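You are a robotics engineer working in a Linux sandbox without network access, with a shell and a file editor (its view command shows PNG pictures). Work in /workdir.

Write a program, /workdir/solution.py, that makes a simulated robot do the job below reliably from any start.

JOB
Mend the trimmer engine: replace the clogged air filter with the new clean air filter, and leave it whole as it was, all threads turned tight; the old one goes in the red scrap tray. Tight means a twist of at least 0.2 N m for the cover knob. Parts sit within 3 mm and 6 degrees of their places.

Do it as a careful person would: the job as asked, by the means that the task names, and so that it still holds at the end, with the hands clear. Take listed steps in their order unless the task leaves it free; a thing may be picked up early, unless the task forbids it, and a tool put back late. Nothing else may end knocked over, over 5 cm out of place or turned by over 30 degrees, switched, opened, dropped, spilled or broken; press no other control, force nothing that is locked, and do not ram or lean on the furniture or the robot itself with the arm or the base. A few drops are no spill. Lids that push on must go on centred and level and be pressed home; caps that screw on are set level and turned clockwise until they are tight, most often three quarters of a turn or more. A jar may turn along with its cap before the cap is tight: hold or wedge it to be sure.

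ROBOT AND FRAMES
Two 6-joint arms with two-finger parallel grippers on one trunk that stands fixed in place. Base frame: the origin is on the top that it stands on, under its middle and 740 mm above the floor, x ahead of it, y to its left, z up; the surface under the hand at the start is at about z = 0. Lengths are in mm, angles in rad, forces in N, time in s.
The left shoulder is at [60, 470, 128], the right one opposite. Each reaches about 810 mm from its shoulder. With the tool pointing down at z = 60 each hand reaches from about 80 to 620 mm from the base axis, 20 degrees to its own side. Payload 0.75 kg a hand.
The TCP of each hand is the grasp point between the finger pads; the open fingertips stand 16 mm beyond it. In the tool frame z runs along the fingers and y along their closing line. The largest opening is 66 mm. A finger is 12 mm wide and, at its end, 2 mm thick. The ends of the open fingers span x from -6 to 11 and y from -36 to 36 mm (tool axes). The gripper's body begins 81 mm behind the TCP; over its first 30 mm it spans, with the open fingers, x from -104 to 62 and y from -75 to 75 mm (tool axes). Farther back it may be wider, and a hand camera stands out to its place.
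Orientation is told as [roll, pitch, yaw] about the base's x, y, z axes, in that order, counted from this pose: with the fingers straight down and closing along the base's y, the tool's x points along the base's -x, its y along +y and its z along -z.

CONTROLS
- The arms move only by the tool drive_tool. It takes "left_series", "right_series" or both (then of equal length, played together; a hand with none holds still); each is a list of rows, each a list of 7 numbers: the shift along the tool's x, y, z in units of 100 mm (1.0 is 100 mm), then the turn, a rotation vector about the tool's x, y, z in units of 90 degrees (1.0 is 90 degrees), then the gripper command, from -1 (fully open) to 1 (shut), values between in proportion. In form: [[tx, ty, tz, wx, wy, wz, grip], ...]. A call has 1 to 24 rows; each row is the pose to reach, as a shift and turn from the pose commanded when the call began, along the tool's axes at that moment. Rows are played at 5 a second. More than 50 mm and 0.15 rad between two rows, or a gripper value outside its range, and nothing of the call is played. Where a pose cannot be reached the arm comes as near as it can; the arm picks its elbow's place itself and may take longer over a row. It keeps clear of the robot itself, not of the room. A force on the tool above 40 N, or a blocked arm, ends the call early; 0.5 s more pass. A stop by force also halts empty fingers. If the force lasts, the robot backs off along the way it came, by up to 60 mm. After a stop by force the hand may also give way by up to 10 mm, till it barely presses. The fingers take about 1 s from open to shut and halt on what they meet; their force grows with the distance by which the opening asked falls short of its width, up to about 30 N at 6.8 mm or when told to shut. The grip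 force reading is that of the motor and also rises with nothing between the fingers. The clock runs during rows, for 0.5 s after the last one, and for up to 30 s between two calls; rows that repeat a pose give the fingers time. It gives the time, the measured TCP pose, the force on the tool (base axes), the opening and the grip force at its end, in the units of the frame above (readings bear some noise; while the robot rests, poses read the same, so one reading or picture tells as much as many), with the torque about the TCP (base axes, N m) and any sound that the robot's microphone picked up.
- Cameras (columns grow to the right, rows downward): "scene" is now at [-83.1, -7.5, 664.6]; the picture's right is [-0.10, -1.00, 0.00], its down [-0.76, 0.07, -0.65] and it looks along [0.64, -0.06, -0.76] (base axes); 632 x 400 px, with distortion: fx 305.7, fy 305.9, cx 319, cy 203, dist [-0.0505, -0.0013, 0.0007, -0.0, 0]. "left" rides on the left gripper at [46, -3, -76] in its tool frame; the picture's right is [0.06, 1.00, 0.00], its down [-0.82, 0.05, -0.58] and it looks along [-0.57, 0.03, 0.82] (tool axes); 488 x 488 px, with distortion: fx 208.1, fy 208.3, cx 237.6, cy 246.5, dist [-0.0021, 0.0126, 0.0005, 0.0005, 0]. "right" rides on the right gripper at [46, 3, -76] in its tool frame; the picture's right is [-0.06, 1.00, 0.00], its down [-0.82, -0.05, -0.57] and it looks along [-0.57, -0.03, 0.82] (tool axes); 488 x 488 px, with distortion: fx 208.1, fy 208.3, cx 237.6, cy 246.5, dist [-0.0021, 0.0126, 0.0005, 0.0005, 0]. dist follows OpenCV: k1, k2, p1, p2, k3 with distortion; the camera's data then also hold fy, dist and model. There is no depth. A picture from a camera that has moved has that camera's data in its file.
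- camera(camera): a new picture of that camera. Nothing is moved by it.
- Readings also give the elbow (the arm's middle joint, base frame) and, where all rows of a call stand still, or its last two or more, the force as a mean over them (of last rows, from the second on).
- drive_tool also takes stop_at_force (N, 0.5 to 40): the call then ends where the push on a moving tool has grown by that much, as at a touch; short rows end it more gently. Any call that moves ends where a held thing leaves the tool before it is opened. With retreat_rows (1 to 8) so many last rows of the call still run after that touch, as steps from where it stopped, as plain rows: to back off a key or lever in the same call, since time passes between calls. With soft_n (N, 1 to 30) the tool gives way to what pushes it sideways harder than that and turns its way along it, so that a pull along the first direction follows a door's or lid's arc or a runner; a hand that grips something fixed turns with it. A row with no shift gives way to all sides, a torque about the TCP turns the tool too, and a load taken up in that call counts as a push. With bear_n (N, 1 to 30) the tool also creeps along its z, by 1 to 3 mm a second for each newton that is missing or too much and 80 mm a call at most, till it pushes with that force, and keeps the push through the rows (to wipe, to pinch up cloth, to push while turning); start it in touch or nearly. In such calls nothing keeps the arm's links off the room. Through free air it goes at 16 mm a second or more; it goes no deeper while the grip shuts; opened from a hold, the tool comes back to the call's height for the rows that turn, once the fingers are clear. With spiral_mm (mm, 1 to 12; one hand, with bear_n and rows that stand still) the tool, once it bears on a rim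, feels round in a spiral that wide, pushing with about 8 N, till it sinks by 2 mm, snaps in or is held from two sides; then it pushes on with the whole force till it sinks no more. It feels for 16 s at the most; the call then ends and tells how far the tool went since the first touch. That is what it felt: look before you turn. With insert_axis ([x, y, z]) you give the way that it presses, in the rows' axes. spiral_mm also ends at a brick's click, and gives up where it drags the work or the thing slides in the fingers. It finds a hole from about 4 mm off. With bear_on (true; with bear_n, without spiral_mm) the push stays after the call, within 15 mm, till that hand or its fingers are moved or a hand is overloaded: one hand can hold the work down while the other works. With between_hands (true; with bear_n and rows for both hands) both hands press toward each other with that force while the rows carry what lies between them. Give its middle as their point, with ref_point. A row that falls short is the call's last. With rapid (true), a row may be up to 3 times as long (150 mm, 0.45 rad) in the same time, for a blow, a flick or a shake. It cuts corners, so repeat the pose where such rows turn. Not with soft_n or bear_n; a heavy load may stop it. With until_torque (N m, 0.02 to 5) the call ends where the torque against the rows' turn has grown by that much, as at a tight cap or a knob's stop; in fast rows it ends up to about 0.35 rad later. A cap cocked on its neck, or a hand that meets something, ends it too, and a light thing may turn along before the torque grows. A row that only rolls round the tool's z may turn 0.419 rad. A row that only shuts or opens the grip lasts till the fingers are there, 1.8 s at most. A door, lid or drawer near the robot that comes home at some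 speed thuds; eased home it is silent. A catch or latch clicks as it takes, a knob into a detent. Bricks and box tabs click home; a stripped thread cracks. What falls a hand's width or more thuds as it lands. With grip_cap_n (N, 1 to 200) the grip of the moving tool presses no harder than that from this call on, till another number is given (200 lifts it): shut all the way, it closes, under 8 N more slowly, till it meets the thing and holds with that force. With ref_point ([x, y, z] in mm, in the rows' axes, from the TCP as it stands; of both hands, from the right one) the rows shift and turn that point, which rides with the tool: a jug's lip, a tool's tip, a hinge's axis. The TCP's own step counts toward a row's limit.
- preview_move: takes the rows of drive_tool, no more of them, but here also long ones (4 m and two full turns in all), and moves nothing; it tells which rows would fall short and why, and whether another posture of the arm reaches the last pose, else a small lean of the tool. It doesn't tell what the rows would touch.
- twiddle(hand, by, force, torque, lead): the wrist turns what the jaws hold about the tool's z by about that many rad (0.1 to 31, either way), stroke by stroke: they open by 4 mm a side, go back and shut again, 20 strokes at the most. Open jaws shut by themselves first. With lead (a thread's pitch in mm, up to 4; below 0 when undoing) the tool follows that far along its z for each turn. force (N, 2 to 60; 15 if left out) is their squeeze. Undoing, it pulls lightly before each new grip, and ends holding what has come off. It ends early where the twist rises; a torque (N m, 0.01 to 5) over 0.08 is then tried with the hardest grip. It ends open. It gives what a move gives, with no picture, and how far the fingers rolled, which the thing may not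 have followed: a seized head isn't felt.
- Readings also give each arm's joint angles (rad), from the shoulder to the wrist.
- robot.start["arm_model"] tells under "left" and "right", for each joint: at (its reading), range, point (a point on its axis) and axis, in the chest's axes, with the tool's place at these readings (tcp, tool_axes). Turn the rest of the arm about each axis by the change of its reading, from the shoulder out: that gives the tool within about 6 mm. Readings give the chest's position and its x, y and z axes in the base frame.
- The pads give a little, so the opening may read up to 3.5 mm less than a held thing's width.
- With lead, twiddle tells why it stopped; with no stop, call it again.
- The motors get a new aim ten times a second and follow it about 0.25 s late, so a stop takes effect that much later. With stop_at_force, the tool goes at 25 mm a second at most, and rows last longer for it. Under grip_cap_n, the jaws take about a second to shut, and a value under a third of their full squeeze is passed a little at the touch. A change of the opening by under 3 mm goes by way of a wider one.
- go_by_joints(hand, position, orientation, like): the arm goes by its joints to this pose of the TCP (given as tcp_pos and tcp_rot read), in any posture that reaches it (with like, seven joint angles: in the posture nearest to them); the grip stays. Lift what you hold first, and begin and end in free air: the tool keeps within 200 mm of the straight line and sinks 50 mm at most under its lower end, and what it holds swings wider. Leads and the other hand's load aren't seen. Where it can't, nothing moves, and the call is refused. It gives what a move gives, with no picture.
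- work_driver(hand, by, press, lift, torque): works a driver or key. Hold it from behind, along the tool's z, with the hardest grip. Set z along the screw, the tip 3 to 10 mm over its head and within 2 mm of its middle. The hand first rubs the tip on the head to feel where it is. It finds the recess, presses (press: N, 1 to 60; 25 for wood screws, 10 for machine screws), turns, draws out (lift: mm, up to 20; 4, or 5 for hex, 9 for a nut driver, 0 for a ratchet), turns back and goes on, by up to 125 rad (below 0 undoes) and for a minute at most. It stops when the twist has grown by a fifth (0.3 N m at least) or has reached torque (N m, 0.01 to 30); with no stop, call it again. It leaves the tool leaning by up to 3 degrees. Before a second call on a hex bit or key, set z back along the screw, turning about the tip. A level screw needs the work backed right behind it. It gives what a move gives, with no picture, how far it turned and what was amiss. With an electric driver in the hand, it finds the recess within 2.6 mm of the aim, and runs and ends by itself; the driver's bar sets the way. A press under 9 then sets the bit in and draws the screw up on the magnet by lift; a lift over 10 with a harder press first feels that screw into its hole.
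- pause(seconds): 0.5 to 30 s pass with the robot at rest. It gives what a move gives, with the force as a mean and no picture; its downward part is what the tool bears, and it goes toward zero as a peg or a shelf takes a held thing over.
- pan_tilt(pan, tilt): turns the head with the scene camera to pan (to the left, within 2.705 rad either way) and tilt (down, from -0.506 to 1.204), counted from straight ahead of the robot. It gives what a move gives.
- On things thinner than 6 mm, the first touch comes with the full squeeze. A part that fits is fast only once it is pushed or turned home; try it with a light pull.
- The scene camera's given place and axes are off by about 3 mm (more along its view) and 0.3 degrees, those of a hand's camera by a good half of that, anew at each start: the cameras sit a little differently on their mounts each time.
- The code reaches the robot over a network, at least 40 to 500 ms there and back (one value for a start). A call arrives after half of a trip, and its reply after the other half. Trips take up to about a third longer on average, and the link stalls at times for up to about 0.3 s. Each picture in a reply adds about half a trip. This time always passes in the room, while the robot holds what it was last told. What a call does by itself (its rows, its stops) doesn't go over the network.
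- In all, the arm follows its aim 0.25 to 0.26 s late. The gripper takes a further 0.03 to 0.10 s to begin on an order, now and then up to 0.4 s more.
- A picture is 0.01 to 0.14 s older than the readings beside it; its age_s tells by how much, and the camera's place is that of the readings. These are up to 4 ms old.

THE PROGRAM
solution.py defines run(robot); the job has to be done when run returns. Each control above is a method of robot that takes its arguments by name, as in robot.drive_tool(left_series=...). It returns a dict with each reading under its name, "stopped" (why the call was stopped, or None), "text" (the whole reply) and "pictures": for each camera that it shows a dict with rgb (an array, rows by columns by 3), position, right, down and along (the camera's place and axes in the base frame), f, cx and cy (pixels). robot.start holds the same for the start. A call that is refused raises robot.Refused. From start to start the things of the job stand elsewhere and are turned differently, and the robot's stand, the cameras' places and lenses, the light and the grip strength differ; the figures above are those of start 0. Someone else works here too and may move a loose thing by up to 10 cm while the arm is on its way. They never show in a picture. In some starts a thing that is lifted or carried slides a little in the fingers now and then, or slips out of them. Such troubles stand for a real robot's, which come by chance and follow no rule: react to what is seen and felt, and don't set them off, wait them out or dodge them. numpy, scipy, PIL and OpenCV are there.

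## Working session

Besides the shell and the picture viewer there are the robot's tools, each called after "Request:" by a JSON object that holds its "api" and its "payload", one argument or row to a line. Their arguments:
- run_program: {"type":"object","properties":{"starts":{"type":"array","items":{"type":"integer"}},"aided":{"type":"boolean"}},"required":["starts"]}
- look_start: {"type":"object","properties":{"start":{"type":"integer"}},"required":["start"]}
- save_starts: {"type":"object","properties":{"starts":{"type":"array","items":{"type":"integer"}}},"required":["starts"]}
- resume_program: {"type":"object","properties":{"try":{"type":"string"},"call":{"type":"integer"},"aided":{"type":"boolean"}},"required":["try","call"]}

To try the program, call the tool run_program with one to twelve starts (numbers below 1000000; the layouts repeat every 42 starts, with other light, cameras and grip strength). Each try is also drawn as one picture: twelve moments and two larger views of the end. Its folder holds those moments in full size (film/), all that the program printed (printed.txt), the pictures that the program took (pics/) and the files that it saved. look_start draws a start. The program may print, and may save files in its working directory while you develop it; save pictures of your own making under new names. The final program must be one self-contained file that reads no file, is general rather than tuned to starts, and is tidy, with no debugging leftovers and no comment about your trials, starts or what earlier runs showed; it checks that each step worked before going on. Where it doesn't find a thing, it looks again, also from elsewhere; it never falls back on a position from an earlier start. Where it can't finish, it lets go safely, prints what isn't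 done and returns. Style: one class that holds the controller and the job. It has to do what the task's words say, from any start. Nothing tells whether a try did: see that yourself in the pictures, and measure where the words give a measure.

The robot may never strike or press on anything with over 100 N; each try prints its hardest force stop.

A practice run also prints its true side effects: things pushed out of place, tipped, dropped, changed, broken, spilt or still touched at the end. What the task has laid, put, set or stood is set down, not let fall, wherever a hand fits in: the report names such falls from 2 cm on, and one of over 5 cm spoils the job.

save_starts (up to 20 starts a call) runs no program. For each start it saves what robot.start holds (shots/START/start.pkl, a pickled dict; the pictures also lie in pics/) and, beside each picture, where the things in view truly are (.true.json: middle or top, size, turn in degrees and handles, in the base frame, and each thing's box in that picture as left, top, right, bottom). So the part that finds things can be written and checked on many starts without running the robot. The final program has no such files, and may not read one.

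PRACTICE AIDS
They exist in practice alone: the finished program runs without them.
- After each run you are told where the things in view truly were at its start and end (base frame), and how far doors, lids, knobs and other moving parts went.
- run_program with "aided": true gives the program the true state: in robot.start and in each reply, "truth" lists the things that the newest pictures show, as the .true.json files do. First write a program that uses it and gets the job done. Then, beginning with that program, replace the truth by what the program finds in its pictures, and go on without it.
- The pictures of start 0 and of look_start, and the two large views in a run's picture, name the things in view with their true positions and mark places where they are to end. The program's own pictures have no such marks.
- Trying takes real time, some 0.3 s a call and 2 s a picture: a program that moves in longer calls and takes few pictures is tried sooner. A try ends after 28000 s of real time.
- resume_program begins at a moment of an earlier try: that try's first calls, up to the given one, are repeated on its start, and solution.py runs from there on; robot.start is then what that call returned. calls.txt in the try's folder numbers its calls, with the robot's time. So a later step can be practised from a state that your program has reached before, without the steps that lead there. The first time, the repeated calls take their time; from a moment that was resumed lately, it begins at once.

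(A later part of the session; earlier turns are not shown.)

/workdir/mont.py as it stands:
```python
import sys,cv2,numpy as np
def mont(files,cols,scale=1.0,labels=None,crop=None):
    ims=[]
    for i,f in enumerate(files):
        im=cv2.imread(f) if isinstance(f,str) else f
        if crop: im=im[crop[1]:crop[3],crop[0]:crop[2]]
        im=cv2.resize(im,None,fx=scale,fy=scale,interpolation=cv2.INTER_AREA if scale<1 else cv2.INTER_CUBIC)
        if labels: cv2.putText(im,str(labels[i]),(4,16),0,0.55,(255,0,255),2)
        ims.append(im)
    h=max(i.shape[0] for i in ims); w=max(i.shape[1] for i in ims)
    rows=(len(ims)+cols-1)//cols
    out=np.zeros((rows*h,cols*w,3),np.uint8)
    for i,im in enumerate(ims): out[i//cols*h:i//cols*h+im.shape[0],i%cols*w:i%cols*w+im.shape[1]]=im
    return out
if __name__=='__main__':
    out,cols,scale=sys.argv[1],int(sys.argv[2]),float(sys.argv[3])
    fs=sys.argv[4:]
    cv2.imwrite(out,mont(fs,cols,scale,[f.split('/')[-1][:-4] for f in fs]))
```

Request:
{"api": "run_program", "payload": {
  "starts": [9,14,17,85,87,89,91,92,95,100,102,103],
  "aided": true
}}

```text
start 9: the program ran to its end; ended at 464 s after 293 calls; force stops 0; side effects: none; picture: runs/024_start9/film.png
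truly, at the start (base frame, mm): trimmer engine middle [217.0, 38.0, 99.0], turned -64.0 degrees; clean air filter middle [324.0, 217.0, 11.0], turned 94.0 degrees; filter cover middle [195.0, 86.0, 157.0], turned -64.0 degrees; cover knob middle [195.0, 86.0, 186.0], turned -64.0 degrees; scrap tray top [200.0, -215.0, 4.0], turned -111.0 degrees; engine leaflet middle [494.0, -273.0, 133.0], turned -92.0 degrees; blue spares tray middle [259.0, 389.0, 6.0], turned -95.0 degrees; red scrap tray middle [200.0, -215.0, 6.0], turned -111.0 degrees
truly, at the end (base frame, mm): trimmer engine middle [215.0, 39.0, 99.0], turned -65.0 degrees; filter cover middle [194.0, 88.0, 157.0], turned -65.0 degrees; cover knob middle [194.0, 88.0, 186.0], turned 178.0 degrees; clogged air filter middle [199.0, -215.0, 15.0], turned -21.0 degrees; scrap tray top [200.0, -215.0, 4.0], turned -111.0 degrees; blue spares tray middle [259.0, 389.0, 6.0], turned -95.0 degrees; engine leaflet middle [494.0, -273.0, 133.0], turned -92.0 degrees; red scrap tray middle [200.0, -215.0, 6.0], turned -111.0 degrees; blue t-shirt middle [346.0, 746.0, 2.0], its own corners (two of the hem, then the upper outer ends) [[179.0, 515.0, 2.0], [512.0, 515.0, 2.0], [598.0, 861.0, 3.0], [94.0, 861.0, 3.0]], the middle of its top edge [346.0, 949.0, 2.0], 100% lying open
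Trouble when trying to put the clogged filter in the red tray: the fingers didn't close on the clogged filter
Trouble when trying to fit the clean filter: the clean filter isn't where it was
Done: the clean filter is in and the knob is tight.
END t 464.1 calls 293 cpu 50

start 14: the program ran to its end; ended at 506 s after 298 calls; force stops 0; side effects: none; picture: runs/024_start14/film.png
truly, at the start (base frame, mm): trimmer engine middle [157.0, 5.0, 99.0], turned -93.0 degrees; clean air filter middle [318.0, 88.0, 11.0], turned 52.0 degrees; filter cover middle [162.0, 57.0, 157.0], turned -93.0 degrees; cover knob middle [162.0, 57.0, 186.0], turned -93.0 degrees; scrap tray top [205.0, -291.0, 4.0], turned -72.0 degrees; blue spares tray middle [330.0, 244.0, 6.0], turned -79.0 degrees; red scrap tray middle [205.0, -291.0, 6.0], turned -72.0 degrees; engine leaflet middle [512.0, -353.0, 133.0], turned -96.0 degrees
truly, at the end (base frame, mm): trimmer engine middle [157.0, 7.0, 99.0], turned -93.0 degrees; filter cover middle [162.0, 61.0, 157.0], turned -93.0 degrees; cover knob middle [161.0, 60.0, 186.0], turned 85.0 degrees; clogged air filter middle [204.0, -295.0, 15.0], turned 18.0 degrees; scrap tray top [205.0, -291.0, 4.0], turned -72.0 degrees; red scrap tray middle [205.0, -291.0, 6.0], turned -72.0 degrees; engine leaflet middle [512.0, -353.0, 133.0], turned -96.0 degrees; blue spares tray middle [330.0, 244.0, 6.0], turned -79.0 degrees; blue t-shirt middle [346.0, 646.0, 2.0], its own corners (two of the hem, then the upper outer ends) [[179.0, 415.0, 2.0], [512.0, 415.0, 2.0], [598.0, 761.0, 3.0], [94.0, 761.0, 3.0]], the middle of its top edge [346.0, 849.0, 2.0], 100% lying open
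Done: the clean filter is in and the knob is tight.
END t 506.1 calls 298 cpu 52

start 17: the program ran to its end; ended at 320 s after 180 calls; force stops 0; side effects: none; picture: runs/024_start17/film.png
truly, at the start (base frame, mm): trimmer engine middle [198.0, 32.0, 99.0], turned -104.0 degrees; clean air filter middle [377.0, 159.0, 11.0], turned 56.0 degrees; filter cover middle [213.0, 83.0, 157.0], turned -104.0 degrees; cover knob middle [213.0, 83.0, 186.0], turned -104.0 degrees; scrap tray top [332.0, -211.0, 4.0], turned -82.0 degrees; red scrap tray middle [332.0, -211.0, 6.0], turned -82.0 degrees; blue spares tray middle [352.0, 335.0, 6.0], turned -96.0 degrees; engine leaflet middle [607.0, -271.0, 133.0], turned -86.0 degrees
truly, at the end (base frame, mm): trimmer engine middle [198.0, 34.0, 99.0], turned -103.0 degrees; clean air filter middle [389.0, 188.0, 11.0], turned 45.0 degrees; filter cover middle [485.0, 128.0, 19.0], turned -135.0 degrees; cover knob middle [465.0, 268.0, 10.0], turned 45.0 degrees; clogged air filter middle [329.0, -216.0, 15.0], turned 53.0 degrees; scrap tray top [332.0, -211.0, 4.0], turned -82.0 degrees; blue spares tray middle [352.0, 335.0, 6.0], turned -96.0 degrees; red scrap tray middle [332.0, -211.0, 6.0], turned -82.0 degrees; engine leaflet middle [607.0, -271.0, 133.0], turned -86.0 degrees
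Trouble when trying to fit the clean filter: the engine isn't where it was
Trouble when trying to fit the clean filter: the clean filter sits oddly in the fingers
Trouble when trying to fit the clean filter: the clean filter sits oddly in the fingers
Trouble when trying to fit the clean filter: the clean filter sits oddly in the fingers
Trouble when trying to fit the clean filter: the clean filter sits oddly in the fingers
Not done: fit the clean filter; fit the cover; start the knob on its thread; tighten the knob; check the red tray
END t 320.1 calls 180 cpu 38

start 85: the program ran to its end; ended at 502 s after 291 calls; force stops 0; side effects: none; picture: runs/024_start85/film.png
truly, at the start (base frame, mm): trimmer engine middle [277.0, 93.0, 99.0], turned -67.0 degrees; clean air filter middle [497.0, 242.0, 11.0], turned 21.0 degrees; filter cover middle [257.0, 142.0, 157.0], turned -67.0 degrees; cover knob middle [257.0, 142.0, 186.0], turned -67.0 degrees; scrap tray top [354.0, -212.0, 4.0], turned -120.0 degrees; blue spares tray middle [345.0, 345.0, 6.0], turned -77.0 degrees; red scrap tray middle [354.0, -212.0, 6.0], turned -120.0 degrees
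truly, at the end (base frame, mm): trimmer engine middle [275.0, 95.0, 99.0], turned -66.0 degrees; filter cover middle [255.0, 145.0, 157.0], turned -66.0 degrees; cover knob middle [256.0, 144.0, 186.0], turned 168.0 degrees; clogged air filter middle [357.0, -220.0, 15.0], turned 59.0 degrees; scrap tray top [354.0, -212.0, 4.0], turned -120.0 degrees; blue spares tray middle [345.0, 345.0, 6.0], turned -77.0 degrees; red scrap tray middle [354.0, -212.0, 6.0], turned -120.0 degrees
Done: the clean filter is in and the knob is tight.
END t 501.8 calls 291 cpu 52

start 87: the program ran to its end; ended at 564 s after 350 calls; force stops 1, the hardest at 48 N; side effects: none; picture: runs/024_start87/film.png
truly, at the start (base frame, mm): trimmer engine middle [261.0, 45.0, 99.0], turned -71.0 degrees; clean air filter middle [241.0, 352.0, 15.0], turned 65.0 degrees; filter cover middle [246.0, 96.0, 157.0], turned -71.0 degrees; cover knob middle [246.0, 96.0, 186.0], turned -71.0 degrees; scrap tray top [311.0, -262.0, 4.0], turned -107.0 degrees; blue spares tray middle [262.0, 326.0, 6.0], turned -96.0 degrees; engine leaflet middle [549.0, -316.0, 133.0], turned -85.0 degrees; red scrap tray middle [311.0, -262.0, 6.0], turned -107.0 degrees
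truly, at the end (base frame, mm): trimmer engine middle [261.0, 45.0, 99.0], turned -71.0 degrees; filter cover middle [246.0, 97.0, 157.0], turned -71.0 degrees; cover knob middle [246.0, 96.0, 186.0], turned 105.0 degrees; clogged air filter middle [312.0, -262.0, 15.0], turned -16.0 degrees; scrap tray top [312.0, -262.0, 4.0], turned -107.0 degrees; blue spares tray middle [262.0, 326.0, 6.0], turned -96.0 degrees; red scrap tray middle [312.0, -262.0, 6.0], turned -107.0 degrees; engine leaflet middle [549.0, -316.0, 133.0], turned -85.0 degrees; blue t-shirt middle [396.0, 696.0, 2.0], its own corners (two of the hem, then the upper outer ends) [[229.0, 465.0, 2.0], [562.0, 465.0, 2.0], [648.0, 811.0, 3.0], [144.0, 811.0, 3.0]], the middle of its top edge [396.0, 899.0, 2.0], 100% lying open
Trouble when trying to put the clogged filter in the red tray: the fingers didn't close on the clogged filter
Trouble when trying to put the clogged filter in the red tray: the fingers didn't close on the clogged filter
Trouble when trying to put the clogged filter in the red tray: the fingers didn't close on the clogged filter
Trouble when trying to put the clogged filter in the red tray: the right arm was stopped on its way
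Trouble when trying to start the knob on its thread: the knob isn't where it was
Trouble when trying to start the knob on its thread: the knob isn't where it was
Done: the clean filter is in and the knob is tight.
END t 564.2 calls 350 cpu 68

start 89: the program ran to its end; ended at 568 s after 292 calls; force stops 0; side effects: none; picture: runs/024_start89/film.png
truly, at the start (base frame, mm): trimmer engine middle [207.0, 21.0, 99.0], turned -58.0 degrees; clean air filter middle [375.0, 326.0, 15.0], turned -46.0 degrees; filter cover middle [180.0, 67.0, 157.0], turned -58.0 degrees; cover knob middle [180.0, 67.0, 186.0], turned -58.0 degrees; scrap tray top [324.0, -268.0, 4.0], turned -68.0 degrees; blue spares tray middle [394.0, 334.0, 6.0], turned -93.0 degrees; engine leaflet middle [547.0, -302.0, 133.0], turned -91.0 degrees; red scrap tray middle [324.0, -268.0, 6.0], turned -68.0 degrees
truly, at the end (base frame, mm): trimmer engine middle [205.0, 22.0, 99.0], turned -59.0 degrees; filter cover middle [179.0, 68.0, 157.0], turned -59.0 degrees; cover knob middle [179.0, 69.0, 186.0], turned 133.0 degrees; clogged air filter middle [319.0, -271.0, 15.0], turned -67.0 degrees; scrap tray top [324.0, -268.0, 4.0], turned -68.0 degrees; blue spares tray middle [394.0, 334.0, 6.0], turned -93.0 degrees; red scrap tray middle [324.0, -268.0, 6.0], turned -68.0 degrees; engine leaflet middle [547.0, -302.0, 133.0], turned -91.0 degrees; blue t-shirt middle [396.0, 696.0, 2.0], its own corners (two of the hem, then the upper outer ends) [[229.0, 465.0, 2.0], [562.0, 465.0, 2.0], [648.0, 811.0, 3.0], [144.0, 811.0, 3.0]], the middle of its top edge [396.0, 899.0, 2.0], 100% lying open
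Done: the clean filter is in and the knob is tight.
END t 568.2 calls 292 cpu 46

start 91: the program ran to its end; ended at 535 s after 311 calls; force stops 0; side effects: none; picture: runs/024_start91/film.png
truly, at the start (base frame, mm): trimmer engine middle [256.0, 10.0, 99.0], turned -131.0 degrees; clean air filter middle [352.0, 305.0, 15.0], turned 47.0 degrees; filter cover middle [293.0, 49.0, 157.0], turned -131.0 degrees; cover knob middle [293.0, 49.0, 186.0], turned -131.0 degrees; scrap tray top [248.0, -259.0, 4.0], turned -98.0 degrees; blue spares tray middle [376.0, 289.0, 6.0], turned -102.0 degrees; red scrap tray middle [248.0, -259.0, 6.0], turned -98.0 degrees; engine leaflet middle [530.0, -238.0, 133.0], turned -87.0 degrees
truly, at the end (base frame, mm): trimmer engine middle [257.0, 15.0, 99.0], turned -130.0 degrees; filter cover middle [292.0, 54.0, 157.0], turned -130.0 degrees; cover knob middle [293.0, 54.0, 186.0], turned 101.0 degrees; clogged air filter middle [248.0, -265.0, 15.0], turned 81.0 degrees; scrap tray top [248.0, -259.0, 4.0], turned -98.0 degrees; red scrap tray middle [248.0, -259.0, 6.0], turned -98.0 degrees; blue spares tray middle [376.0, 289.0, 6.0], turned -102.0 degrees; engine leaflet middle [530.0, -238.0, 133.0], turned -87.0 degrees; blue t-shirt middle [396.0, 696.0, 2.0], its own corners (two of the hem, then the upper outer ends) [[229.0, 465.0, 2.0], [562.0, 465.0, 2.0], [648.0, 811.0, 3.0], [143.0, 811.0, 3.0]], the middle of its top edge [396.0, 899.0, 2.0], 100% lying open
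Done: the clean filter is in and the knob is tight.
END t 535.1 calls 311 cpu 57

start 92: the program ran to its end; ended at 528 s after 285 calls; force stops 0; side effects: none; picture: runs/024_start92/film.png
truly, at the start (base frame, mm): trimmer engine middle [251.0, 36.0, 99.0], turned -50.0 degrees; clean air filter middle [210.0, 244.0, 11.0], turned 85.0 degrees; filter cover middle [218.0, 77.0, 157.0], turned -50.0 degrees; cover knob middle [218.0, 77.0, 186.0], turned -50.0 degrees; scrap tray top [283.0, -227.0, 4.0], turned -76.0 degrees; blue spares tray middle [406.0, 382.0, 6.0], turned -100.0 degrees; red scrap tray middle [283.0, -227.0, 6.0], turned -76.0 degrees; engine leaflet middle [548.0, -241.0, 133.0], turned -99.0 degrees
truly, at the end (base frame, mm): trimmer engine middle [251.0, 36.0, 99.0], turned -50.0 degrees; filter cover middle [218.0, 78.0, 157.0], turned -50.0 degrees; cover knob middle [218.0, 78.0, 186.0], turned -171.0 degrees; clogged air filter middle [280.0, -231.0, 15.0], turned -31.0 degrees; scrap tray top [283.0, -227.0, 4.0], turned -76.0 degrees; blue spares tray middle [406.0, 382.0, 6.0], turned -100.0 degrees; red scrap tray middle [283.0, -227.0, 6.0], turned -76.0 degrees; engine leaflet middle [548.0, -241.0, 133.0], turned -99.0 degrees
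Trouble when trying to start the knob on its thread: the knob isn't where it was
Done: the clean filter is in and the knob is tight.
END t 527.8 calls 285 cpu 57

start 95: the program ran to its end; ended at 519 s after 313 calls; force stops 0; side effects: none; picture: runs/024_start95/film.png
truly, at the start (base frame, mm): trimmer engine middle [227.0, 85.0, 99.0], turned -63.0 degrees; clean air filter middle [279.0, 371.0, 15.0], turned 18.0 degrees; filter cover middle [204.0, 134.0, 157.0], turned -63.0 degrees; cover knob middle [204.0, 134.0, 186.0], turned -63.0 degrees; scrap tray top [331.0, -236.0, 4.0], turned -122.0 degrees; blue spares tray middle [244.0, 387.0, 6.0], turned -90.0 degrees; red scrap tray middle [331.0, -236.0, 6.0], turned -122.0 degrees
truly, at the end (base frame, mm): trimmer engine middle [225.0, 87.0, 99.0], turned -63.0 degrees; filter cover middle [204.0, 135.0, 157.0], turned -63.0 degrees; cover knob middle [203.0, 135.0, 186.0], turned 132.0 degrees; clogged air filter middle [327.0, -242.0, 15.0], turned 58.0 degrees; scrap tray top [332.0, -236.0, 4.0], turned -122.0 degrees; blue spares tray middle [244.0, 387.0, 6.0], turned -90.0 degrees; red scrap tray middle [332.0, -236.0, 6.0], turned -122.0 degrees; engine leaflet middle [572.0, -188.0, 133.0], turned -88.0 degrees
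Trouble when trying to put the clogged filter in the red tray: the clogged filter has left the fingers
Trouble when trying to fit the clean filter: the clean filter isn't where it was
Done: the clean filter is in and the knob is tight.
END t 519.2 calls 313 cpu 64

start 100: the program ran to its end; ended at 455 s after 277 calls; force stops 0; side effects: none; picture: runs/024_start100/film.png
truly, at the start (base frame, mm): trimmer engine middle [175.0, -18.0, 99.0], turned -78.0 degrees; clean air filter middle [252.0, 244.0, 15.0], turned -172.0 degrees; filter cover middle [166.0, 34.0, 157.0], turned -78.0 degrees; cover knob middle [166.0, 34.0, 186.0], turned -78.0 degrees; scrap tray top [221.0, -319.0, 4.0], turned -71.0 degrees; blue spares tray middle [288.0, 254.0, 6.0], turned -67.0 degrees; red scrap tray middle [221.0, -319.0, 6.0], turned -71.0 degrees; engine leaflet middle [488.0, -344.0, 133.0], turned -88.0 degrees
truly, at the end (base frame, mm): trimmer engine middle [171.0, -15.0, 99.0], turned -80.0 degrees; filter cover middle [164.0, 38.0, 157.0], turned -80.0 degrees; cover knob middle [164.0, 38.0, 186.0], turned 156.0 degrees; clogged air filter middle [220.0, -319.0, 15.0], turned -25.0 degrees; scrap tray top [221.0, -319.0, 4.0], turned -71.0 degrees; red scrap tray middle [221.0, -319.0, 6.0], turned -71.0 degrees; engine leaflet middle [488.0, -344.0, 133.0], turned -88.0 degrees; blue spares tray middle [288.0, 254.0, 6.0], turned -67.0 degrees; blue t-shirt middle [346.0, 646.0, 2.0], its own corners (two of the hem, then the upper outer ends) [[179.0, 415.0, 2.0], [512.0, 415.0, 2.0], [598.0, 761.0, 3.0], [93.0, 761.0, 3.0]], the middle of its top edge [346.0, 849.0, 2.0], 100% lying open
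Trouble when trying to fit the cover: the cover isn't where it was
Done: the clean filter is in and the knob is tight.
END t 455.0 calls 277 cpu 45

start 102: the program ran to its end; ended at 532 s after 316 calls; force stops 0; side effects: none; picture: runs/024_start102/film.png
truly, at the start (base frame, mm): trimmer engine middle [300.0, 24.0, 99.0], turned -92.0 degrees; clean air filter middle [296.0, 204.0, 11.0], turned -19.0 degrees; filter cover middle [304.0, 77.0, 157.0], turned -92.0 degrees; cover knob middle [304.0, 77.0, 186.0], turned -92.0 degrees; scrap tray top [261.0, -247.0, 4.0], turned -78.0 degrees; red scrap tray middle [261.0, -247.0, 6.0], turned -78.0 degrees; engine leaflet middle [525.0, -271.0, 133.0], turned -92.0 degrees; blue spares tray middle [332.0, 375.0, 6.0], turned -58.0 degrees
truly, at the end (base frame, mm): trimmer engine middle [304.0, 32.0, 99.0], turned -90.0 degrees; filter cover middle [306.0, 86.0, 157.0], turned -90.0 degrees; cover knob middle [306.0, 85.0, 186.0], turned 117.0 degrees; clogged air filter middle [255.0, -252.0, 15.0], turned 12.0 degrees; scrap tray top [261.0, -247.0, 4.0], turned -78.0 degrees; blue spares tray middle [332.0, 375.0, 6.0], turned -58.0 degrees; red scrap tray middle [261.0, -247.0, 6.0], turned -78.0 degrees; engine leaflet middle [525.0, -271.0, 133.0], turned -92.0 degrees; blue t-shirt middle [346.0, 746.0, 2.0], its own corners (two of the hem, then the upper outer ends) [[179.0, 515.0, 2.0], [512.0, 515.0, 2.0], [598.0, 861.0, 3.0], [94.0, 861.0, 3.0]], the middle of its top edge [346.0, 949.0, 2.0], 100% lying open
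Done: the clean filter is in and the knob is tight.
END t 531.6 calls 316 cpu 60

start 103: the program ran to its end; ended at 629 s after 253 calls; force stops 0; side effects: none; picture: runs/024_start103/film.png
truly, at the start (base frame, mm): trimmer engine middle [215.0, 10.0, 99.0], turned -131.0 degrees; clean air filter middle [341.0, 345.0, 15.0], turned -143.0 degrees; filter cover middle [251.0, 49.0, 157.0], turned -131.0 degrees; cover knob middle [251.0, 49.0, 186.0], turned -131.0 degrees; scrap tray top [266.0, -266.0, 4.0], turned -90.0 degrees; red scrap tray middle [266.0, -266.0, 6.0], turned -90.0 degrees; blue spares tray middle [332.0, 313.0, 6.0], turned -64.0 degrees; engine leaflet middle [557.0, -205.0, 133.0], turned -97.0 degrees
truly, at the end (base frame, mm): trimmer engine middle [215.0, 14.0, 99.0], turned -130.0 degrees; clean air filter middle [341.0, 345.0, 15.0], turned -143.0 degrees; filter cover middle [490.0, 147.0, 19.0], turned 23.0 degrees; cover knob middle [431.0, 209.0, 10.0], turned -67.0 degrees; clogged air filter middle [229.0, 20.0, 161.0], turned 50.0 degrees; scrap tray top [266.0, -266.0, 4.0], turned -90.0 degrees; blue spares tray middle [332.0, 313.0, 6.0], turned -64.0 degrees; red scrap tray middle [266.0, -266.0, 6.0], turned -90.0 degrees; engine leaflet middle [557.0, -205.0, 133.0], turned -97.0 degrees; blue t-shirt middle [396.0, 696.0, 2.0], its own corners (two of the hem, then the upper outer ends) [[229.0, 465.0, 2.0], [562.0, 465.0, 2.0], [648.0, 811.0, 3.0], [143.0, 811.0, 3.0]], the middle of its top edge [396.0, 899.0, 2.0], 100% lying open
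Trouble when trying to put the clogged filter in the red tray: the clogged filter has left the fingers
Trouble when trying to find the clogged filter: the clogged filter isn't to be seen
Trouble when trying to find the clogged filter: the clogged filter isn't to be seen
Trouble when trying to find the clogged filter: the clogged filter isn't to be seen
Trouble when trying to find the clogged filter: the clogged filter isn't to be seen
Trouble when trying to find the clogged filter: the clogged filter isn't to be seen
Not done: find the clogged filter; put the clogged filter in the red tray; fit the clean filter; fit the cover; start the knob on its thread; tighten the knob; check the red tray
END t 628.6 calls 253 cpu 186
```

```bash
cd /workdir; cat tr.py; cat ov.py; grep -n "STEP\|Trouble" runs/024_start17/debug.txt
```

```text
# tr.py RUN [k-th trouble] [lines before] [lines after]
import sys,glob
L=open(glob.glob(f'runs/{sys.argv[1]}/debug.txt')[0]).read().split('\n')
k,b,a=[int(x) for x in (sys.argv[2:]+['0','14','0'][len(sys.argv)-2:])]
i=[i for i,l in enumerate(L) if l.startswith('Trouble')][k]
print('\n'.join(l[:190] for l in L[max(0,i-b):i+a+1]))
# ov.py RUN n[:crop] ... : overlays of traces
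import sys,pickle,json,glob
exec(''.join(open(f'/workdir/src/{n}.py').read() for n in('a_head','b_vision','c_arm')))
from mont import mont
np.set_printoptions(precision=2,suppress=True,linewidth=200)
import functools
@functools.lru_cache(8)
def load(run):
    return pickle.load(open(glob.glob(f'/workdir/runs/{run}/log.pkl')[0],'rb'))
def pic(run,n):
    cams=[l[0] for l in load(run)['log'] if l[1]=='camera']
    f=sorted([f for f in glob.glob(f'/workdir/runs/{run}/pics/*.png') if '/000_' not in f],key=lambda f:int(f.split('/')[-1].split('_')[0]))[cams.index(n)-len(cams)]; j=json.load(open(f[:-4]+'.json'))
    j=j.get('camera',j); j['rgb']=cv2.imread(f)[...,::-1].copy(); return j
def mask_of(t): return np.unpackbits(t['mask']).reshape(488,488)
def model_of(t): return Shape(*t['model']) if t['model'] else TRAY if t['name']=='tray' else PARTS[t['name']].shape
def draw(c,model,T,s,mask,im):
    k,X,uv,n=sight(c,model,T,mask)
    if len(k)==0: return im
    off,g=steps_across(c['rgb'].astype(np.float32),k,uv,n,3); good=((np.abs(off)<1)&(g>6)).any(1)
    for p,o in zip(uv,good): cv2.circle(im,tuple(((p+.5)*s*8-4).astype(int)),int(8*1.3),(0,200,0) if o else (255,0,255),-1,cv2.LINE_AA,3)
    return im
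def overlay(run,L,n,s=1.0,crop=None):
    c=pic(run,n); im=cv2.resize(c['rgb'][...,::-1],None,fx=s,fy=s,interpolation=cv2.INTER_CUBIC)
    for t in L['traces']:
        if t['n']==n: draw(c,model_of(t),t['fit'][0],s,mask_of(t),im)
    if crop: im=im[int(crop[1]*s):int(crop[3]*s),int(crop[0]*s):int(crop[2]*s)]
    return im
if __name__=='__main__':
    run,s,cols=sys.argv[1],float(sys.argv[2]),int(sys.argv[3]); L=load(run); a=sys.argv[4:]; crop=None
    if ',' in a[0]: crop=list(map(int,a.pop(0).split(',')))
    cv2.imwrite('/workdir/v/a.png',mont([overlay(run,L,int(n),s,crop) for n in a],cols,1,a))
1:STEP find the engine and the trays at n=0 t=0 cpu=0 wall=0
5:STEP find the clean filter at n=6 t=9 cpu=3 wall=19
16:STEP undo the knob at n=12 t=22 cpu=7 wall=42
91:STEP lay the knob aside at n=70 t=126 cpu=16 wall=258
106:STEP lay the cover aside at n=78 t=141 cpu=17 wall=287
140:STEP put the clogged filter in the red tray at n=96 t=169 cpu=20 wall=338
221:STEP fit the clean filter at n=140 t=240 cpu=29 wall=465
246:Trouble when trying to fit the clean filter: the engine isn't where it was
247:STEP draw the hands back at n=153 t=267 cpu=31 wall=511
250:STEP find the engine and the trays at n=154 t=269 cpu=31 wall=515
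253:STEP fit the clean filter at n=158 t=278 cpu=34 wall=537
262:Trouble when trying to fit the clean filter: the clean filter sits oddly in the fingers
263:STEP draw the hands back at n=161 t=287 cpu=34 wall=555
266:STEP fit the clean filter at n=162 t=290 cpu=34 wall=559
276:Trouble when trying to fit the clean filter: the clean filter sits oddly in the fingers
277:STEP draw the hands back at n=164 t=291 cpu=35 wall=563
280:STEP fit the clean filter at n=165 t=294 cpu=35 wall=567
290:Trouble when trying to fit the clean filter: the clean filter sits oddly in the fingers
291:STEP draw the hands back at n=167 t=295 cpu=36 wall=573
294:STEP fit the clean filter at n=168 t=298 cpu=36 wall=578
303:Trouble when trying to fit the clean filter: the clean filter sits oddly in the fingers
304:STEP draw the hands back at n=170 t=300 cpu=37 wall=582
307:STEP bring the arms to rest at n=171 t=302 cpu=37 wall=587
```

```bash
cd /workdir; awk '/STEP fit the clean/{f=1} f' runs/024_start17/debug.txt | cut -c1-220 | head -70
```

```text
STEP fit the clean filter at n=140 t=240 cpu=29 wall=465
[plan new] n=140 t=240
   -> ['left', ([-0.0, -2.0, 2.0], -90, [0.0, 0.2]), ([215.0, 87.0, 161.0], -103, [0.0, 0.0]), True] 0.0s
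[reach_for left new] n=140 t=240
    d142 t247 r to [ 260. -423.  310.] err [-2.99  0.51  2.59] [-0.39 -0.49  0.01] F [0.0, 0.6, -4.2] w 62.2 n 24 
    d143 t250 l to [380. 159. 100.] err [-4.76 -1.13 -3.06] [0.01 0.53 0.44] F [-8.3, 6.8, -1.4] w 65.9 n 14 
    p144 engine/ sup 0.79 n 44 strain 0 [-0.16 -0.33  0.52] [ 0.17 -0.1  -0.01]
    p144 new/table sup 0.81 n 189 strain 1 [ 1.37 -1.42 -0.32] [0.09 0.04 0.28]
      = TE [198.0, 34.0] -103.0 T new [377.0, 159.0, 11.0] 56.0 0 est [380.05 160.88  11.22]
    d145 t252 l to [382. 160.  50.] err [-0.81 -1.02 -1.31] [-0.39  0.12  0.21] F [1.6, -1.4, 3.3] w 63.2 n 3 
    p146 engine/ sup 0.64 n 13 strain 1 [ 0.35 -0.13  0.27] [-0.02 -0.02  0.  ]
    p146 new/table sup 0.84 n 197 strain 1 [-0.25 -0.56 -0.34] [-0.02 -0.04  0.11]
      = T new [377.0, 159.0, 11.0] 56.0 0 est [380.33 160.63  11.12]
    d147 t254 l to [382. 159.  24.] err [0.14 0.17 1.34] [-0.05 -0.12  0.09] F [1.5, -1.5, 3.4] w 63.2 n 6 
[lift_off left new] n=148 t=256
    d149 t258 l to [383. 159.  59.] err [ 1.53  1.03 -2.49] [-0.1   0.26 -0.51] F [-0.1, 0.1, -6.4] w 44.7 n 8 
    p150 new/left sup 0.83 n 183 strain 0 [ 0.39 -0.05 -0.54] [-0.15  0.11 -0.05]
    p150 engine/ sup 0.64 n 16 strain 1 [ 0.22 -0.28  0.22] [-0.07  0.01  0.01]
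      = inhand [2.17 0.41 2.88] [11.35 -0.14] T new [379.0, 160.0, 43.0] 57.0 0 est [382.09 161.98  43.1 ]
[thread_on new] n=150 t=258
    d152 t267 l to [212.  88. 234.] err [-0.11  0.37  1.84] [ 0.28  0.27 -0.05] F [3.3, -10.1, 3.2] w 44.7 n 34 
    p153 new/left sup 0.46 n 179 strain 1 [ 0.12 -0.28 -0.42] [ 2.28 -0.79  0.78]
    p153 new/left sup 0.47 n 182 strain 0 [ 0.12 -0.36 -0.94] [ 0.05 -0.4   0.9 ]
    wide 0.47 0.49
    p153 engine/ sup 0.47 n 84 strain 1 [-0.07 -1.11 -0.31] [ 0.01 -0.11  0.03]
Trouble when trying to fit the clean filter: the engine isn't where it was
STEP draw the hands back at n=153 t=267 cpu=31 wall=511
[draw_back ] n=153 t=267
    d154 t269 l to [212.  88. 296.] err [ 0.81  0.61 -0.88] [ 0.18  0.4  -0.07] F [-2.2, 9.1, -6.2] w 44.7 n 6 
STEP find the engine and the trays at n=154 t=269 cpu=31 wall=515
[survey ] n=154 t=269
    d156 t277 l to [260. 423. 310.] err [-1.6   1.67 -0.9 ] [ 0.68 -0.4  -0.2 ] F [5.3, -1.1, 4.1] w 44.7 n 29 
STEP fit the clean filter at n=158 t=278 cpu=34 wall=537
[plan new] n=158 t=278
   -> ['left', ([-0.0, -3.0, 2.0], -88, [-0.0, 0.2]), ([208.0, 85.0, 160.0], -102, [0.0, 0.0]), True] 0.0s
[thread_on new] n=158 t=278
    d160 t287 l to [206.  86. 233.] err [-4.05  1.31  0.71] [0.28 0.23 0.08] F [3.2, -9.2, 3.9] w 44.7 n 30 
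    p161 new/left sup 0.55 n 183 strain 0 [ 0.07 -0.2   0.07] [ 0.44 -0.92  0.61]
    p161 new/left sup 0.55 n 183 strain 0 [ 0.02 -0.2   0.14] [ 0.7  -1.07  0.66]
    p161 engine/ sup 0.74 n 108 strain 3 [-3.19  5.78  0.38] [ 0.36 -0.07 -0.07]
      = TE [198.0, 34.0] -103.0
Trouble when trying to fit the clean filter: the clean filter sits oddly in the fingers
STEP draw the hands back at n=161 t=287 cpu=34 wall=555
[draw_back ] n=161 t=287
    d162 t290 l to [200.  87. 294.] err [ 0.87  1.32 -3.71] [ 0.31  0.17 -0.18] F [-1.8, 9.4, -7.3] w 44.7 n 6 
STEP fit the clean filter at n=162 t=290 cpu=34 wall=559
[plan new] n=162 t=290
   -> ['left', ([-0.0, -3.0, 2.0], -88, [-0.0, 0.2]), ([213.0, 87.0, 160.0], -102, [0.0, 0.0]), True] 0.0s
[thread_on new] n=162 t=290
    d163 t291 l to [210.  88. 233.] err [-0.9  -0.22  1.83] [ 0.08 -0.09 -0.1 ] F [2.6, -10.2, 3.5] w 44.7 n 2 
    p164 new/left sup 0.51 n 180 strain 0 [ 0.   -0.26 -0.12] [ 1.51 -0.25  0.77]
    p164 new/left sup 0.51 n 179 strain 0 [ 0.02 -0.28 -0.27] [2.66 0.38 0.79]
    wide 0.61 0.62
    p164 engine/ sup 0.61 n 87 strain 1 [-0.21  0.55 -0.05] [ 0.2  -0.04 -0.07]
      = TE [198.0, 34.0] -103.0
Trouble when trying to fit the clean filter: the clean filter sits oddly in the fingers
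STEP draw the hands back at n=164 t=291 cpu=35 wall=563
[draw_back ] n=164 t=291
    d165 t294 l to [209.  88. 295.] err [0.46 0.81 0.64] [-0.3   0.06 -0.33] F [-3.5, 9.7, -6.9] w 44.7 n 7 
STEP fit the clean filter at n=165 t=294 cpu=35 wall=567
[plan new] n=165 t=294
   -> ['left', ([-0.0, -3.0, 2.0], -88, [-0.0, 0.2]), ([213.0, 87.0, 160.0], -102, [0.0, 0.0]), True] 0.0s
[thread_on new] n=165 t=294
    d166 t295 l to [210.  88. 233.] err [0.86 1.44 0.17] [ 0.18  0.32 -0.28] F [3.0, -10.8, 2.7] w 44.7 n 3 
    p167 new/left sup 0.51 n 180 strain 0 [ 0.02 -0.24 -0.1 ] [ 1.13 -0.6   0.84]
    p167 new/left sup 0.51 n 181 strain 0 [ 0.04 -0.26 -0.19] [ 1.81 -0.3   0.82]
    wide 0.62 0.62
    p167 engine/ sup 0.62 n 84 strain 1 [ 0.27  0.25 -0.12] [ 0.18  0.01 -0.08]
      = TE [198.0, 34.0] -103.0
Trouble when trying to fit the clean filter: the clean filter sits oddly in the fingers
```

```bash
cd /workdir; rm -f v/a.png; python3 ov.py 024_start17 1.5 2 150 153 161 167
```

```text
(no output)
```

View /workdir/v/a.png

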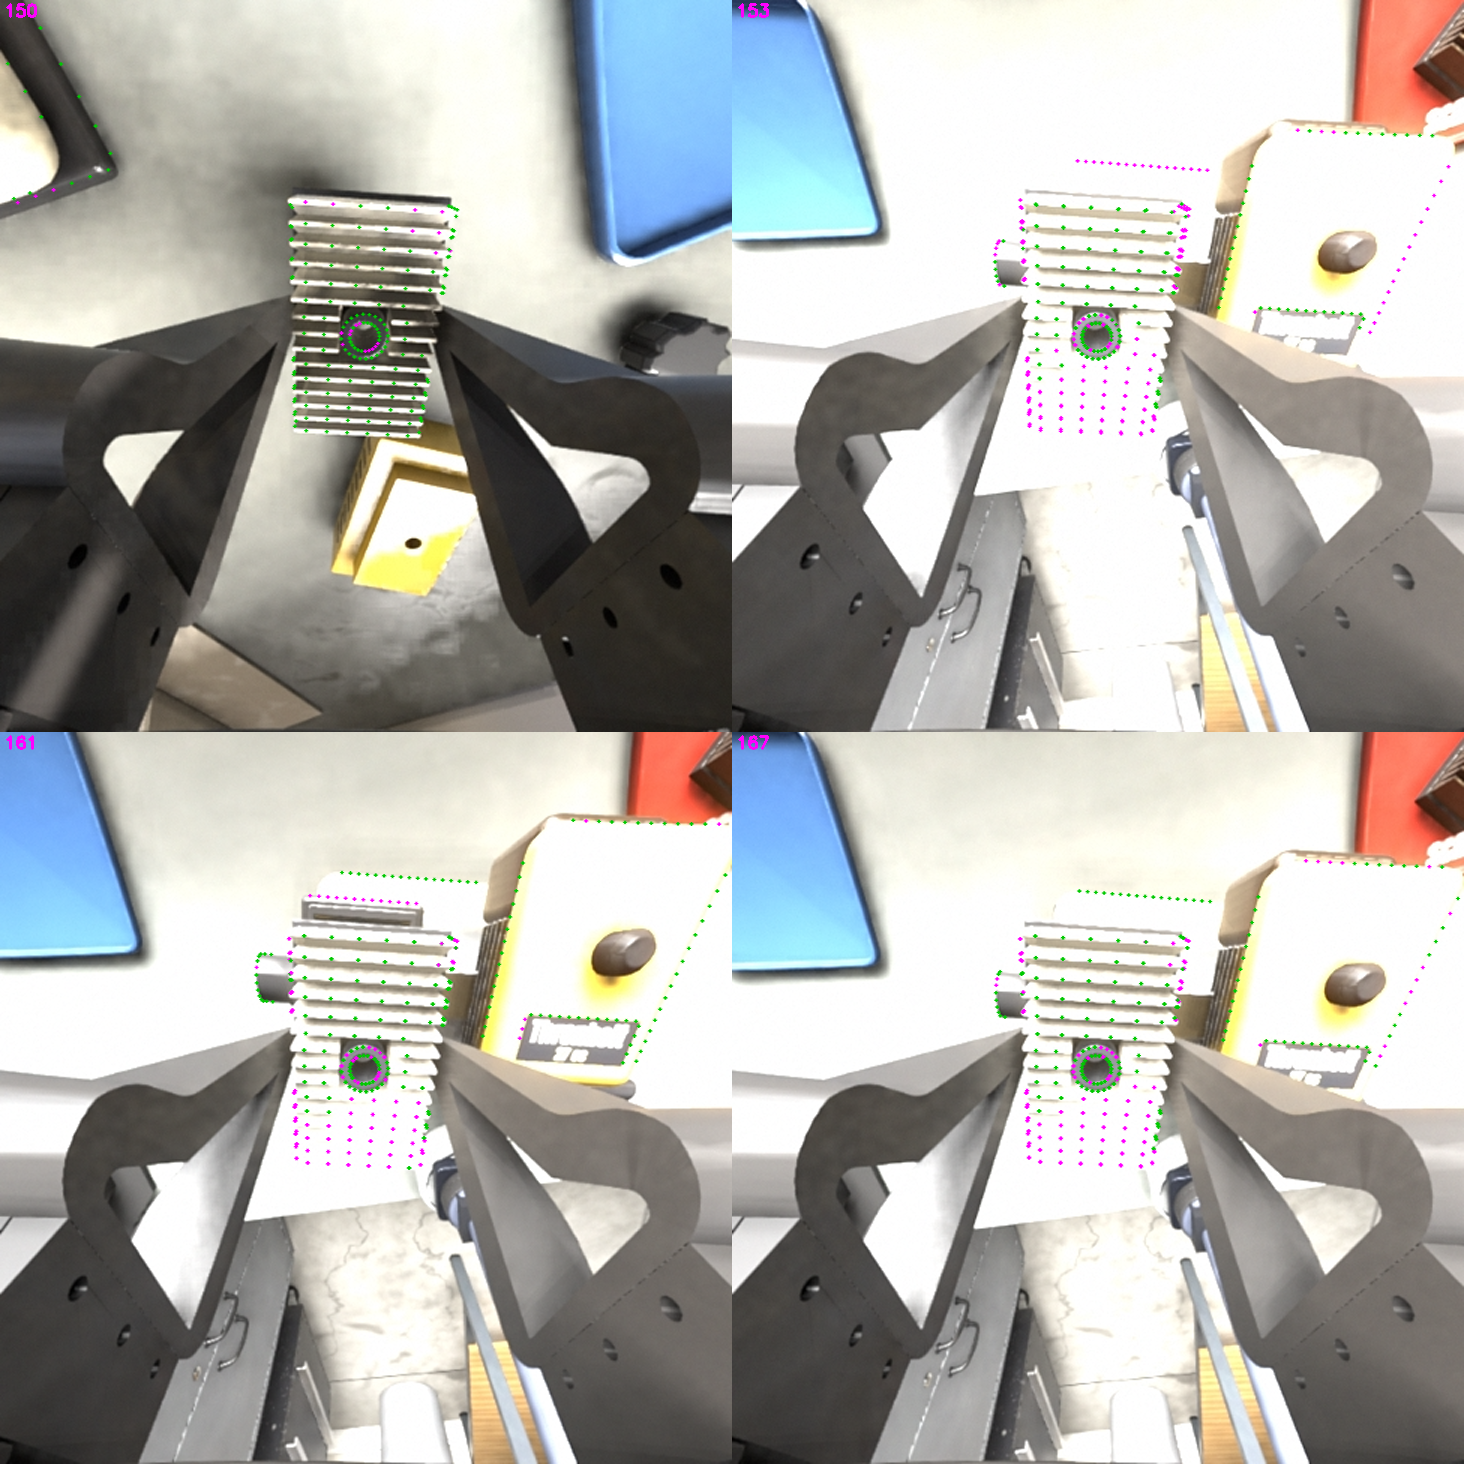

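```bash
cd /workdir; python3 tr.py 024_start9 0 22 22; echo ------; python3 tr.py 024_start87 0 22 0
```

```text
    d92 t166 r to [189.  78. 238.] err [-1.23  4.11 -7.24] [ 0.34 -0.17 -0.49] F [-2.2, -14.9, -6.5] w 66.4 n 25 
    wide 0.64 0.64
    p93 engine/ sup 0.64 n 202 strain 2 [-9.78 -0.   -3.19] [ 0.63  1.43 -3.35]
      = TE [217.0, 38.0] -64.0
    d94 t168 r to [190.  85. 189.] err [ 2.22 -0.23 -8.5 ] [ 0.72  0.72 -0.08] F [3.0, 21.2, 4.4] w 62.9 n 3 
    p95 engine/ sup 0.71 n 133 strain 3 [ 0.66  0.45 -0.22] [-0.14  0.04 -0.22]
      = TE [217.0, 38.0] -64.0
    d96 t169 r to [189.  85. 189.] err [-0.03 -0.3  -0.35] [ 0.16 -0.21  0.01] F [1.3, 2.2, -3.7] w 62.9 n 1 
    p97 engine/ sup 0.71 n 141 strain 0 [ 0.13  0.1  -0.2 ] [-0.01  0.04 -0.05]
      = TE [217.0, 38.0] -64.0
    d98 t171 r to [189.  85. 163.] err [-1.68 -0.3  -0.37] [ 0.17  0.08 -0.02] F [2.4, 19.1, 3.7] w 62.9 n 6 
    d99 t172 r to [189.  85. 163.] err [-1.48 -0.4  -0.57] [ 0.17  0.08 -0.02] F [1.4, 16.2, 1.6] w 62.9 n 1 
    p100 engine/ sup 0.75 n 123 strain 1 [0.42 0.22 0.03] [-0.03  0.01 -0.08]
      = TE [217.0, 38.0] -64.0
    d101 t173 r to [189.  85. 163.] err [0.77 2.57 6.37] [-0.79 -0.63  0.19] F [-0.5, -2.7, -4.3] w 62.9 n 1 
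    wide 0.7 0.7
    p102 engine/ sup 0.70 n 121 strain 0 [ 0.11 -0.    0.02] [ 0.05 -0.01 -0.02]
      = TE [217.0, 38.0] -64.0
    d103 t174 r to [189.  85. 163.] err [ 0.86  0.57 -2.28] [0.14 0.18 0.21] F [0.5, 1.5, 3.1] w 62.9 n 1 
    p104 engine/ sup 0.73 n 121 strain 2 [ 0.08  0.56 -0.16] [0.04 0.01 0.01]
      = TE [217.0, 38.0] -64.0
    d107 t178 r to [190.  84. 196.] err [-0.44  0.12 -1.57] [ 0.17  0.17 -0.05] F [-2.7, -16.9, -5.1] w 65.9 n 5 
Trouble when trying to put the clogged filter in the red tray: the fingers didn't close on the clogged filter
STEP draw the hands back at n=107 t=178 cpu=19 wall=350
[draw_back ] n=107 t=178
    d109 t181 r to [185.  61. 255.] err [2.75 0.06 0.24] [ 0.03 -0.46 -0.05] F [-0.8, -13.5, -6.6] w 65.9 n 7 
STEP put the clogged filter in the red tray at n=109 t=181 cpu=19 wall=353
[plan old] n=109 t=181
   -> ['right', ([0.0, -4.0, 3.0], 90, [0.0, 0.34]), ([198.0, -209.0, 26.0], -21, [0.0, 0.0]), True] 0.1s
[reach_for right old] n=109 t=181
    d110 t181 r to [187.  77. 238.] err [ 1.    0.36 -0.54] [0.45 0.07 0.11] F [-2.1, -14.0, -5.2] w 65.9 n 1 
    wide 0.66 0.66
    p111 engine/ sup 0.66 n 209 strain 0 [-0.61 -0.21 -0.1 ] [ 0.08 -0.06  0.18]
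      = TE [217.0, 38.0] -64.0
    d112 t183 r to [189.  85. 189.] err [ 0.3   1.38 -4.86] [-0.29 -0.12 -0.27] F [2.1, 21.8, 4.1] w 62.8 n 3 
    p113 engine/ sup 0.72 n 134 strain 1 [0.53 0.22 0.11] [ 0.03  0.07 -0.11]
      = TE [217.0, 38.0] -64.0
    d114 t184 r to [189.  85. 189.] err [ 0.69 -0.77 -1.84] [0.4  0.13 0.15] F [-1.3, -16.6, -5.3] w 62.8 n 1 
    p115 engine/ sup 0.71 n 139 strain 1 [0.22 0.02 0.14] [-0.03  0.07 -0.05]
      = TE [217.0, 38.0] -64.0
    ! 116 ["stopped in row 4 (right hand): the force on the tool changed by as much as was asked; the commanded pose now lies on the row's lin"]
    d116 t186 r to [189.  85. 163.] err [ 0.41 -0.32  9.13] [0.82 0.3  0.12] F [1.3, 16.3, 2.9] w 62.8 n 5 STOP
    d117 t186 r to [189.  85. 163.] err [-2.25 -1.18  8.7 ] [-1.6  -0.65  0.33] F [2.1, 18.4, 3.6] w 62.8 n 1 
    p118 engine/ sup 0.73 n 124 strain 1 [0.09 0.34 0.  ] [ 0.03  0.02 -0.07]
      = TE [217.0, 38.0] -64.0
------
      = T cover [493.0, 212.0, 19.0] 178.0 0 est [492.32 208.69  18.46]
STEP put the clogged filter in the red tray at n=93 t=165 cpu=18 wall=327
[plan old] n=93 t=165
   -> ['right', ([0.0, -6.0, 3.0], 90, [0.0, 0.48]), ([318.0, -263.0, 26.0], -17, [0.0, 0.0]), True] 0.1s
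[reach_for right old] n=93 t=165
    d94 t170 l to [260. 423. 310.] err [-2.9   1.65  2.82] [ 0.69 -0.43 -0.  ] F [-0.4, -0.7, -5.0] w 66.0 n 15 
    d96 t176 r to [237.  85. 237.] err [-2.12  0.85 -1.1 ] [-0.19 -0.34 -0.34] F [0.0, 4.1, 3.9] w 65.9 n 25 
    wide 0.7 0.7
    p97 engine/ sup 0.70 n 178 strain 5 [-3.89 -1.16 -2.42] [ 1.63  1.41 -4.77]
      = TE [261.0, 46.0] -71.0
    d98 t178 r to [238.  90. 188.] err [ 2.52 -1.18  0.33] [ 0.61 -0.03  0.01] F [3.4, 19.6, 3.3] w 63.2 n 3 
    wide 0.54 0.76
    p99 engine/ sup 0.76 n 135 strain 8 [ 1.25  5.71 -2.02] [-2.49  1.38 -0.42]
      = TE [261.0, 46.0] -71.0
    d100 t179 r to [238.  90. 188.] err [ 3.19  1.34 -1.3 ] [ 0.24 -0.56  0.08] F [-1.6, -14.9, -3.1] w 63.2 n 1 
    p101 engine/ sup 0.78 n 127 strain 3 [-0.17 -0.59  0.31] [-0.16 -0.19  0.09]
      = TE [261.0, 46.0] -71.0
    d102 t181 r to [238.  91. 188.] err [ 0.31  0.48 -3.43] [ 0.11  0.46 -0.27] F [2.0, 4.8, -1.3] w 63.2 n 1 
    p103 engine/ sup 0.80 n 127 strain 0 [-0.07  0.08 -0.04] [-0.03 -0.07 -0.  ]
      = TE [261.0, 46.0] -71.0
    d104 t183 r to [238.  91. 162.] err [-0.94  1.02  1.18] [-0.34  0.09  0.1 ] F [3.2, 17.3, 3.1] w 63.2 n 5 
    d107 t187 r to [237.  90. 201.] err [-1.1   4.   -5.65] [-0.14  0.2  -0.09] F [-2.2, -15.9, -4.6] w 66.2 n 4 
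Trouble when trying to put the clogged filter in the red tray: the fingers didn't close on the clogged filter
```

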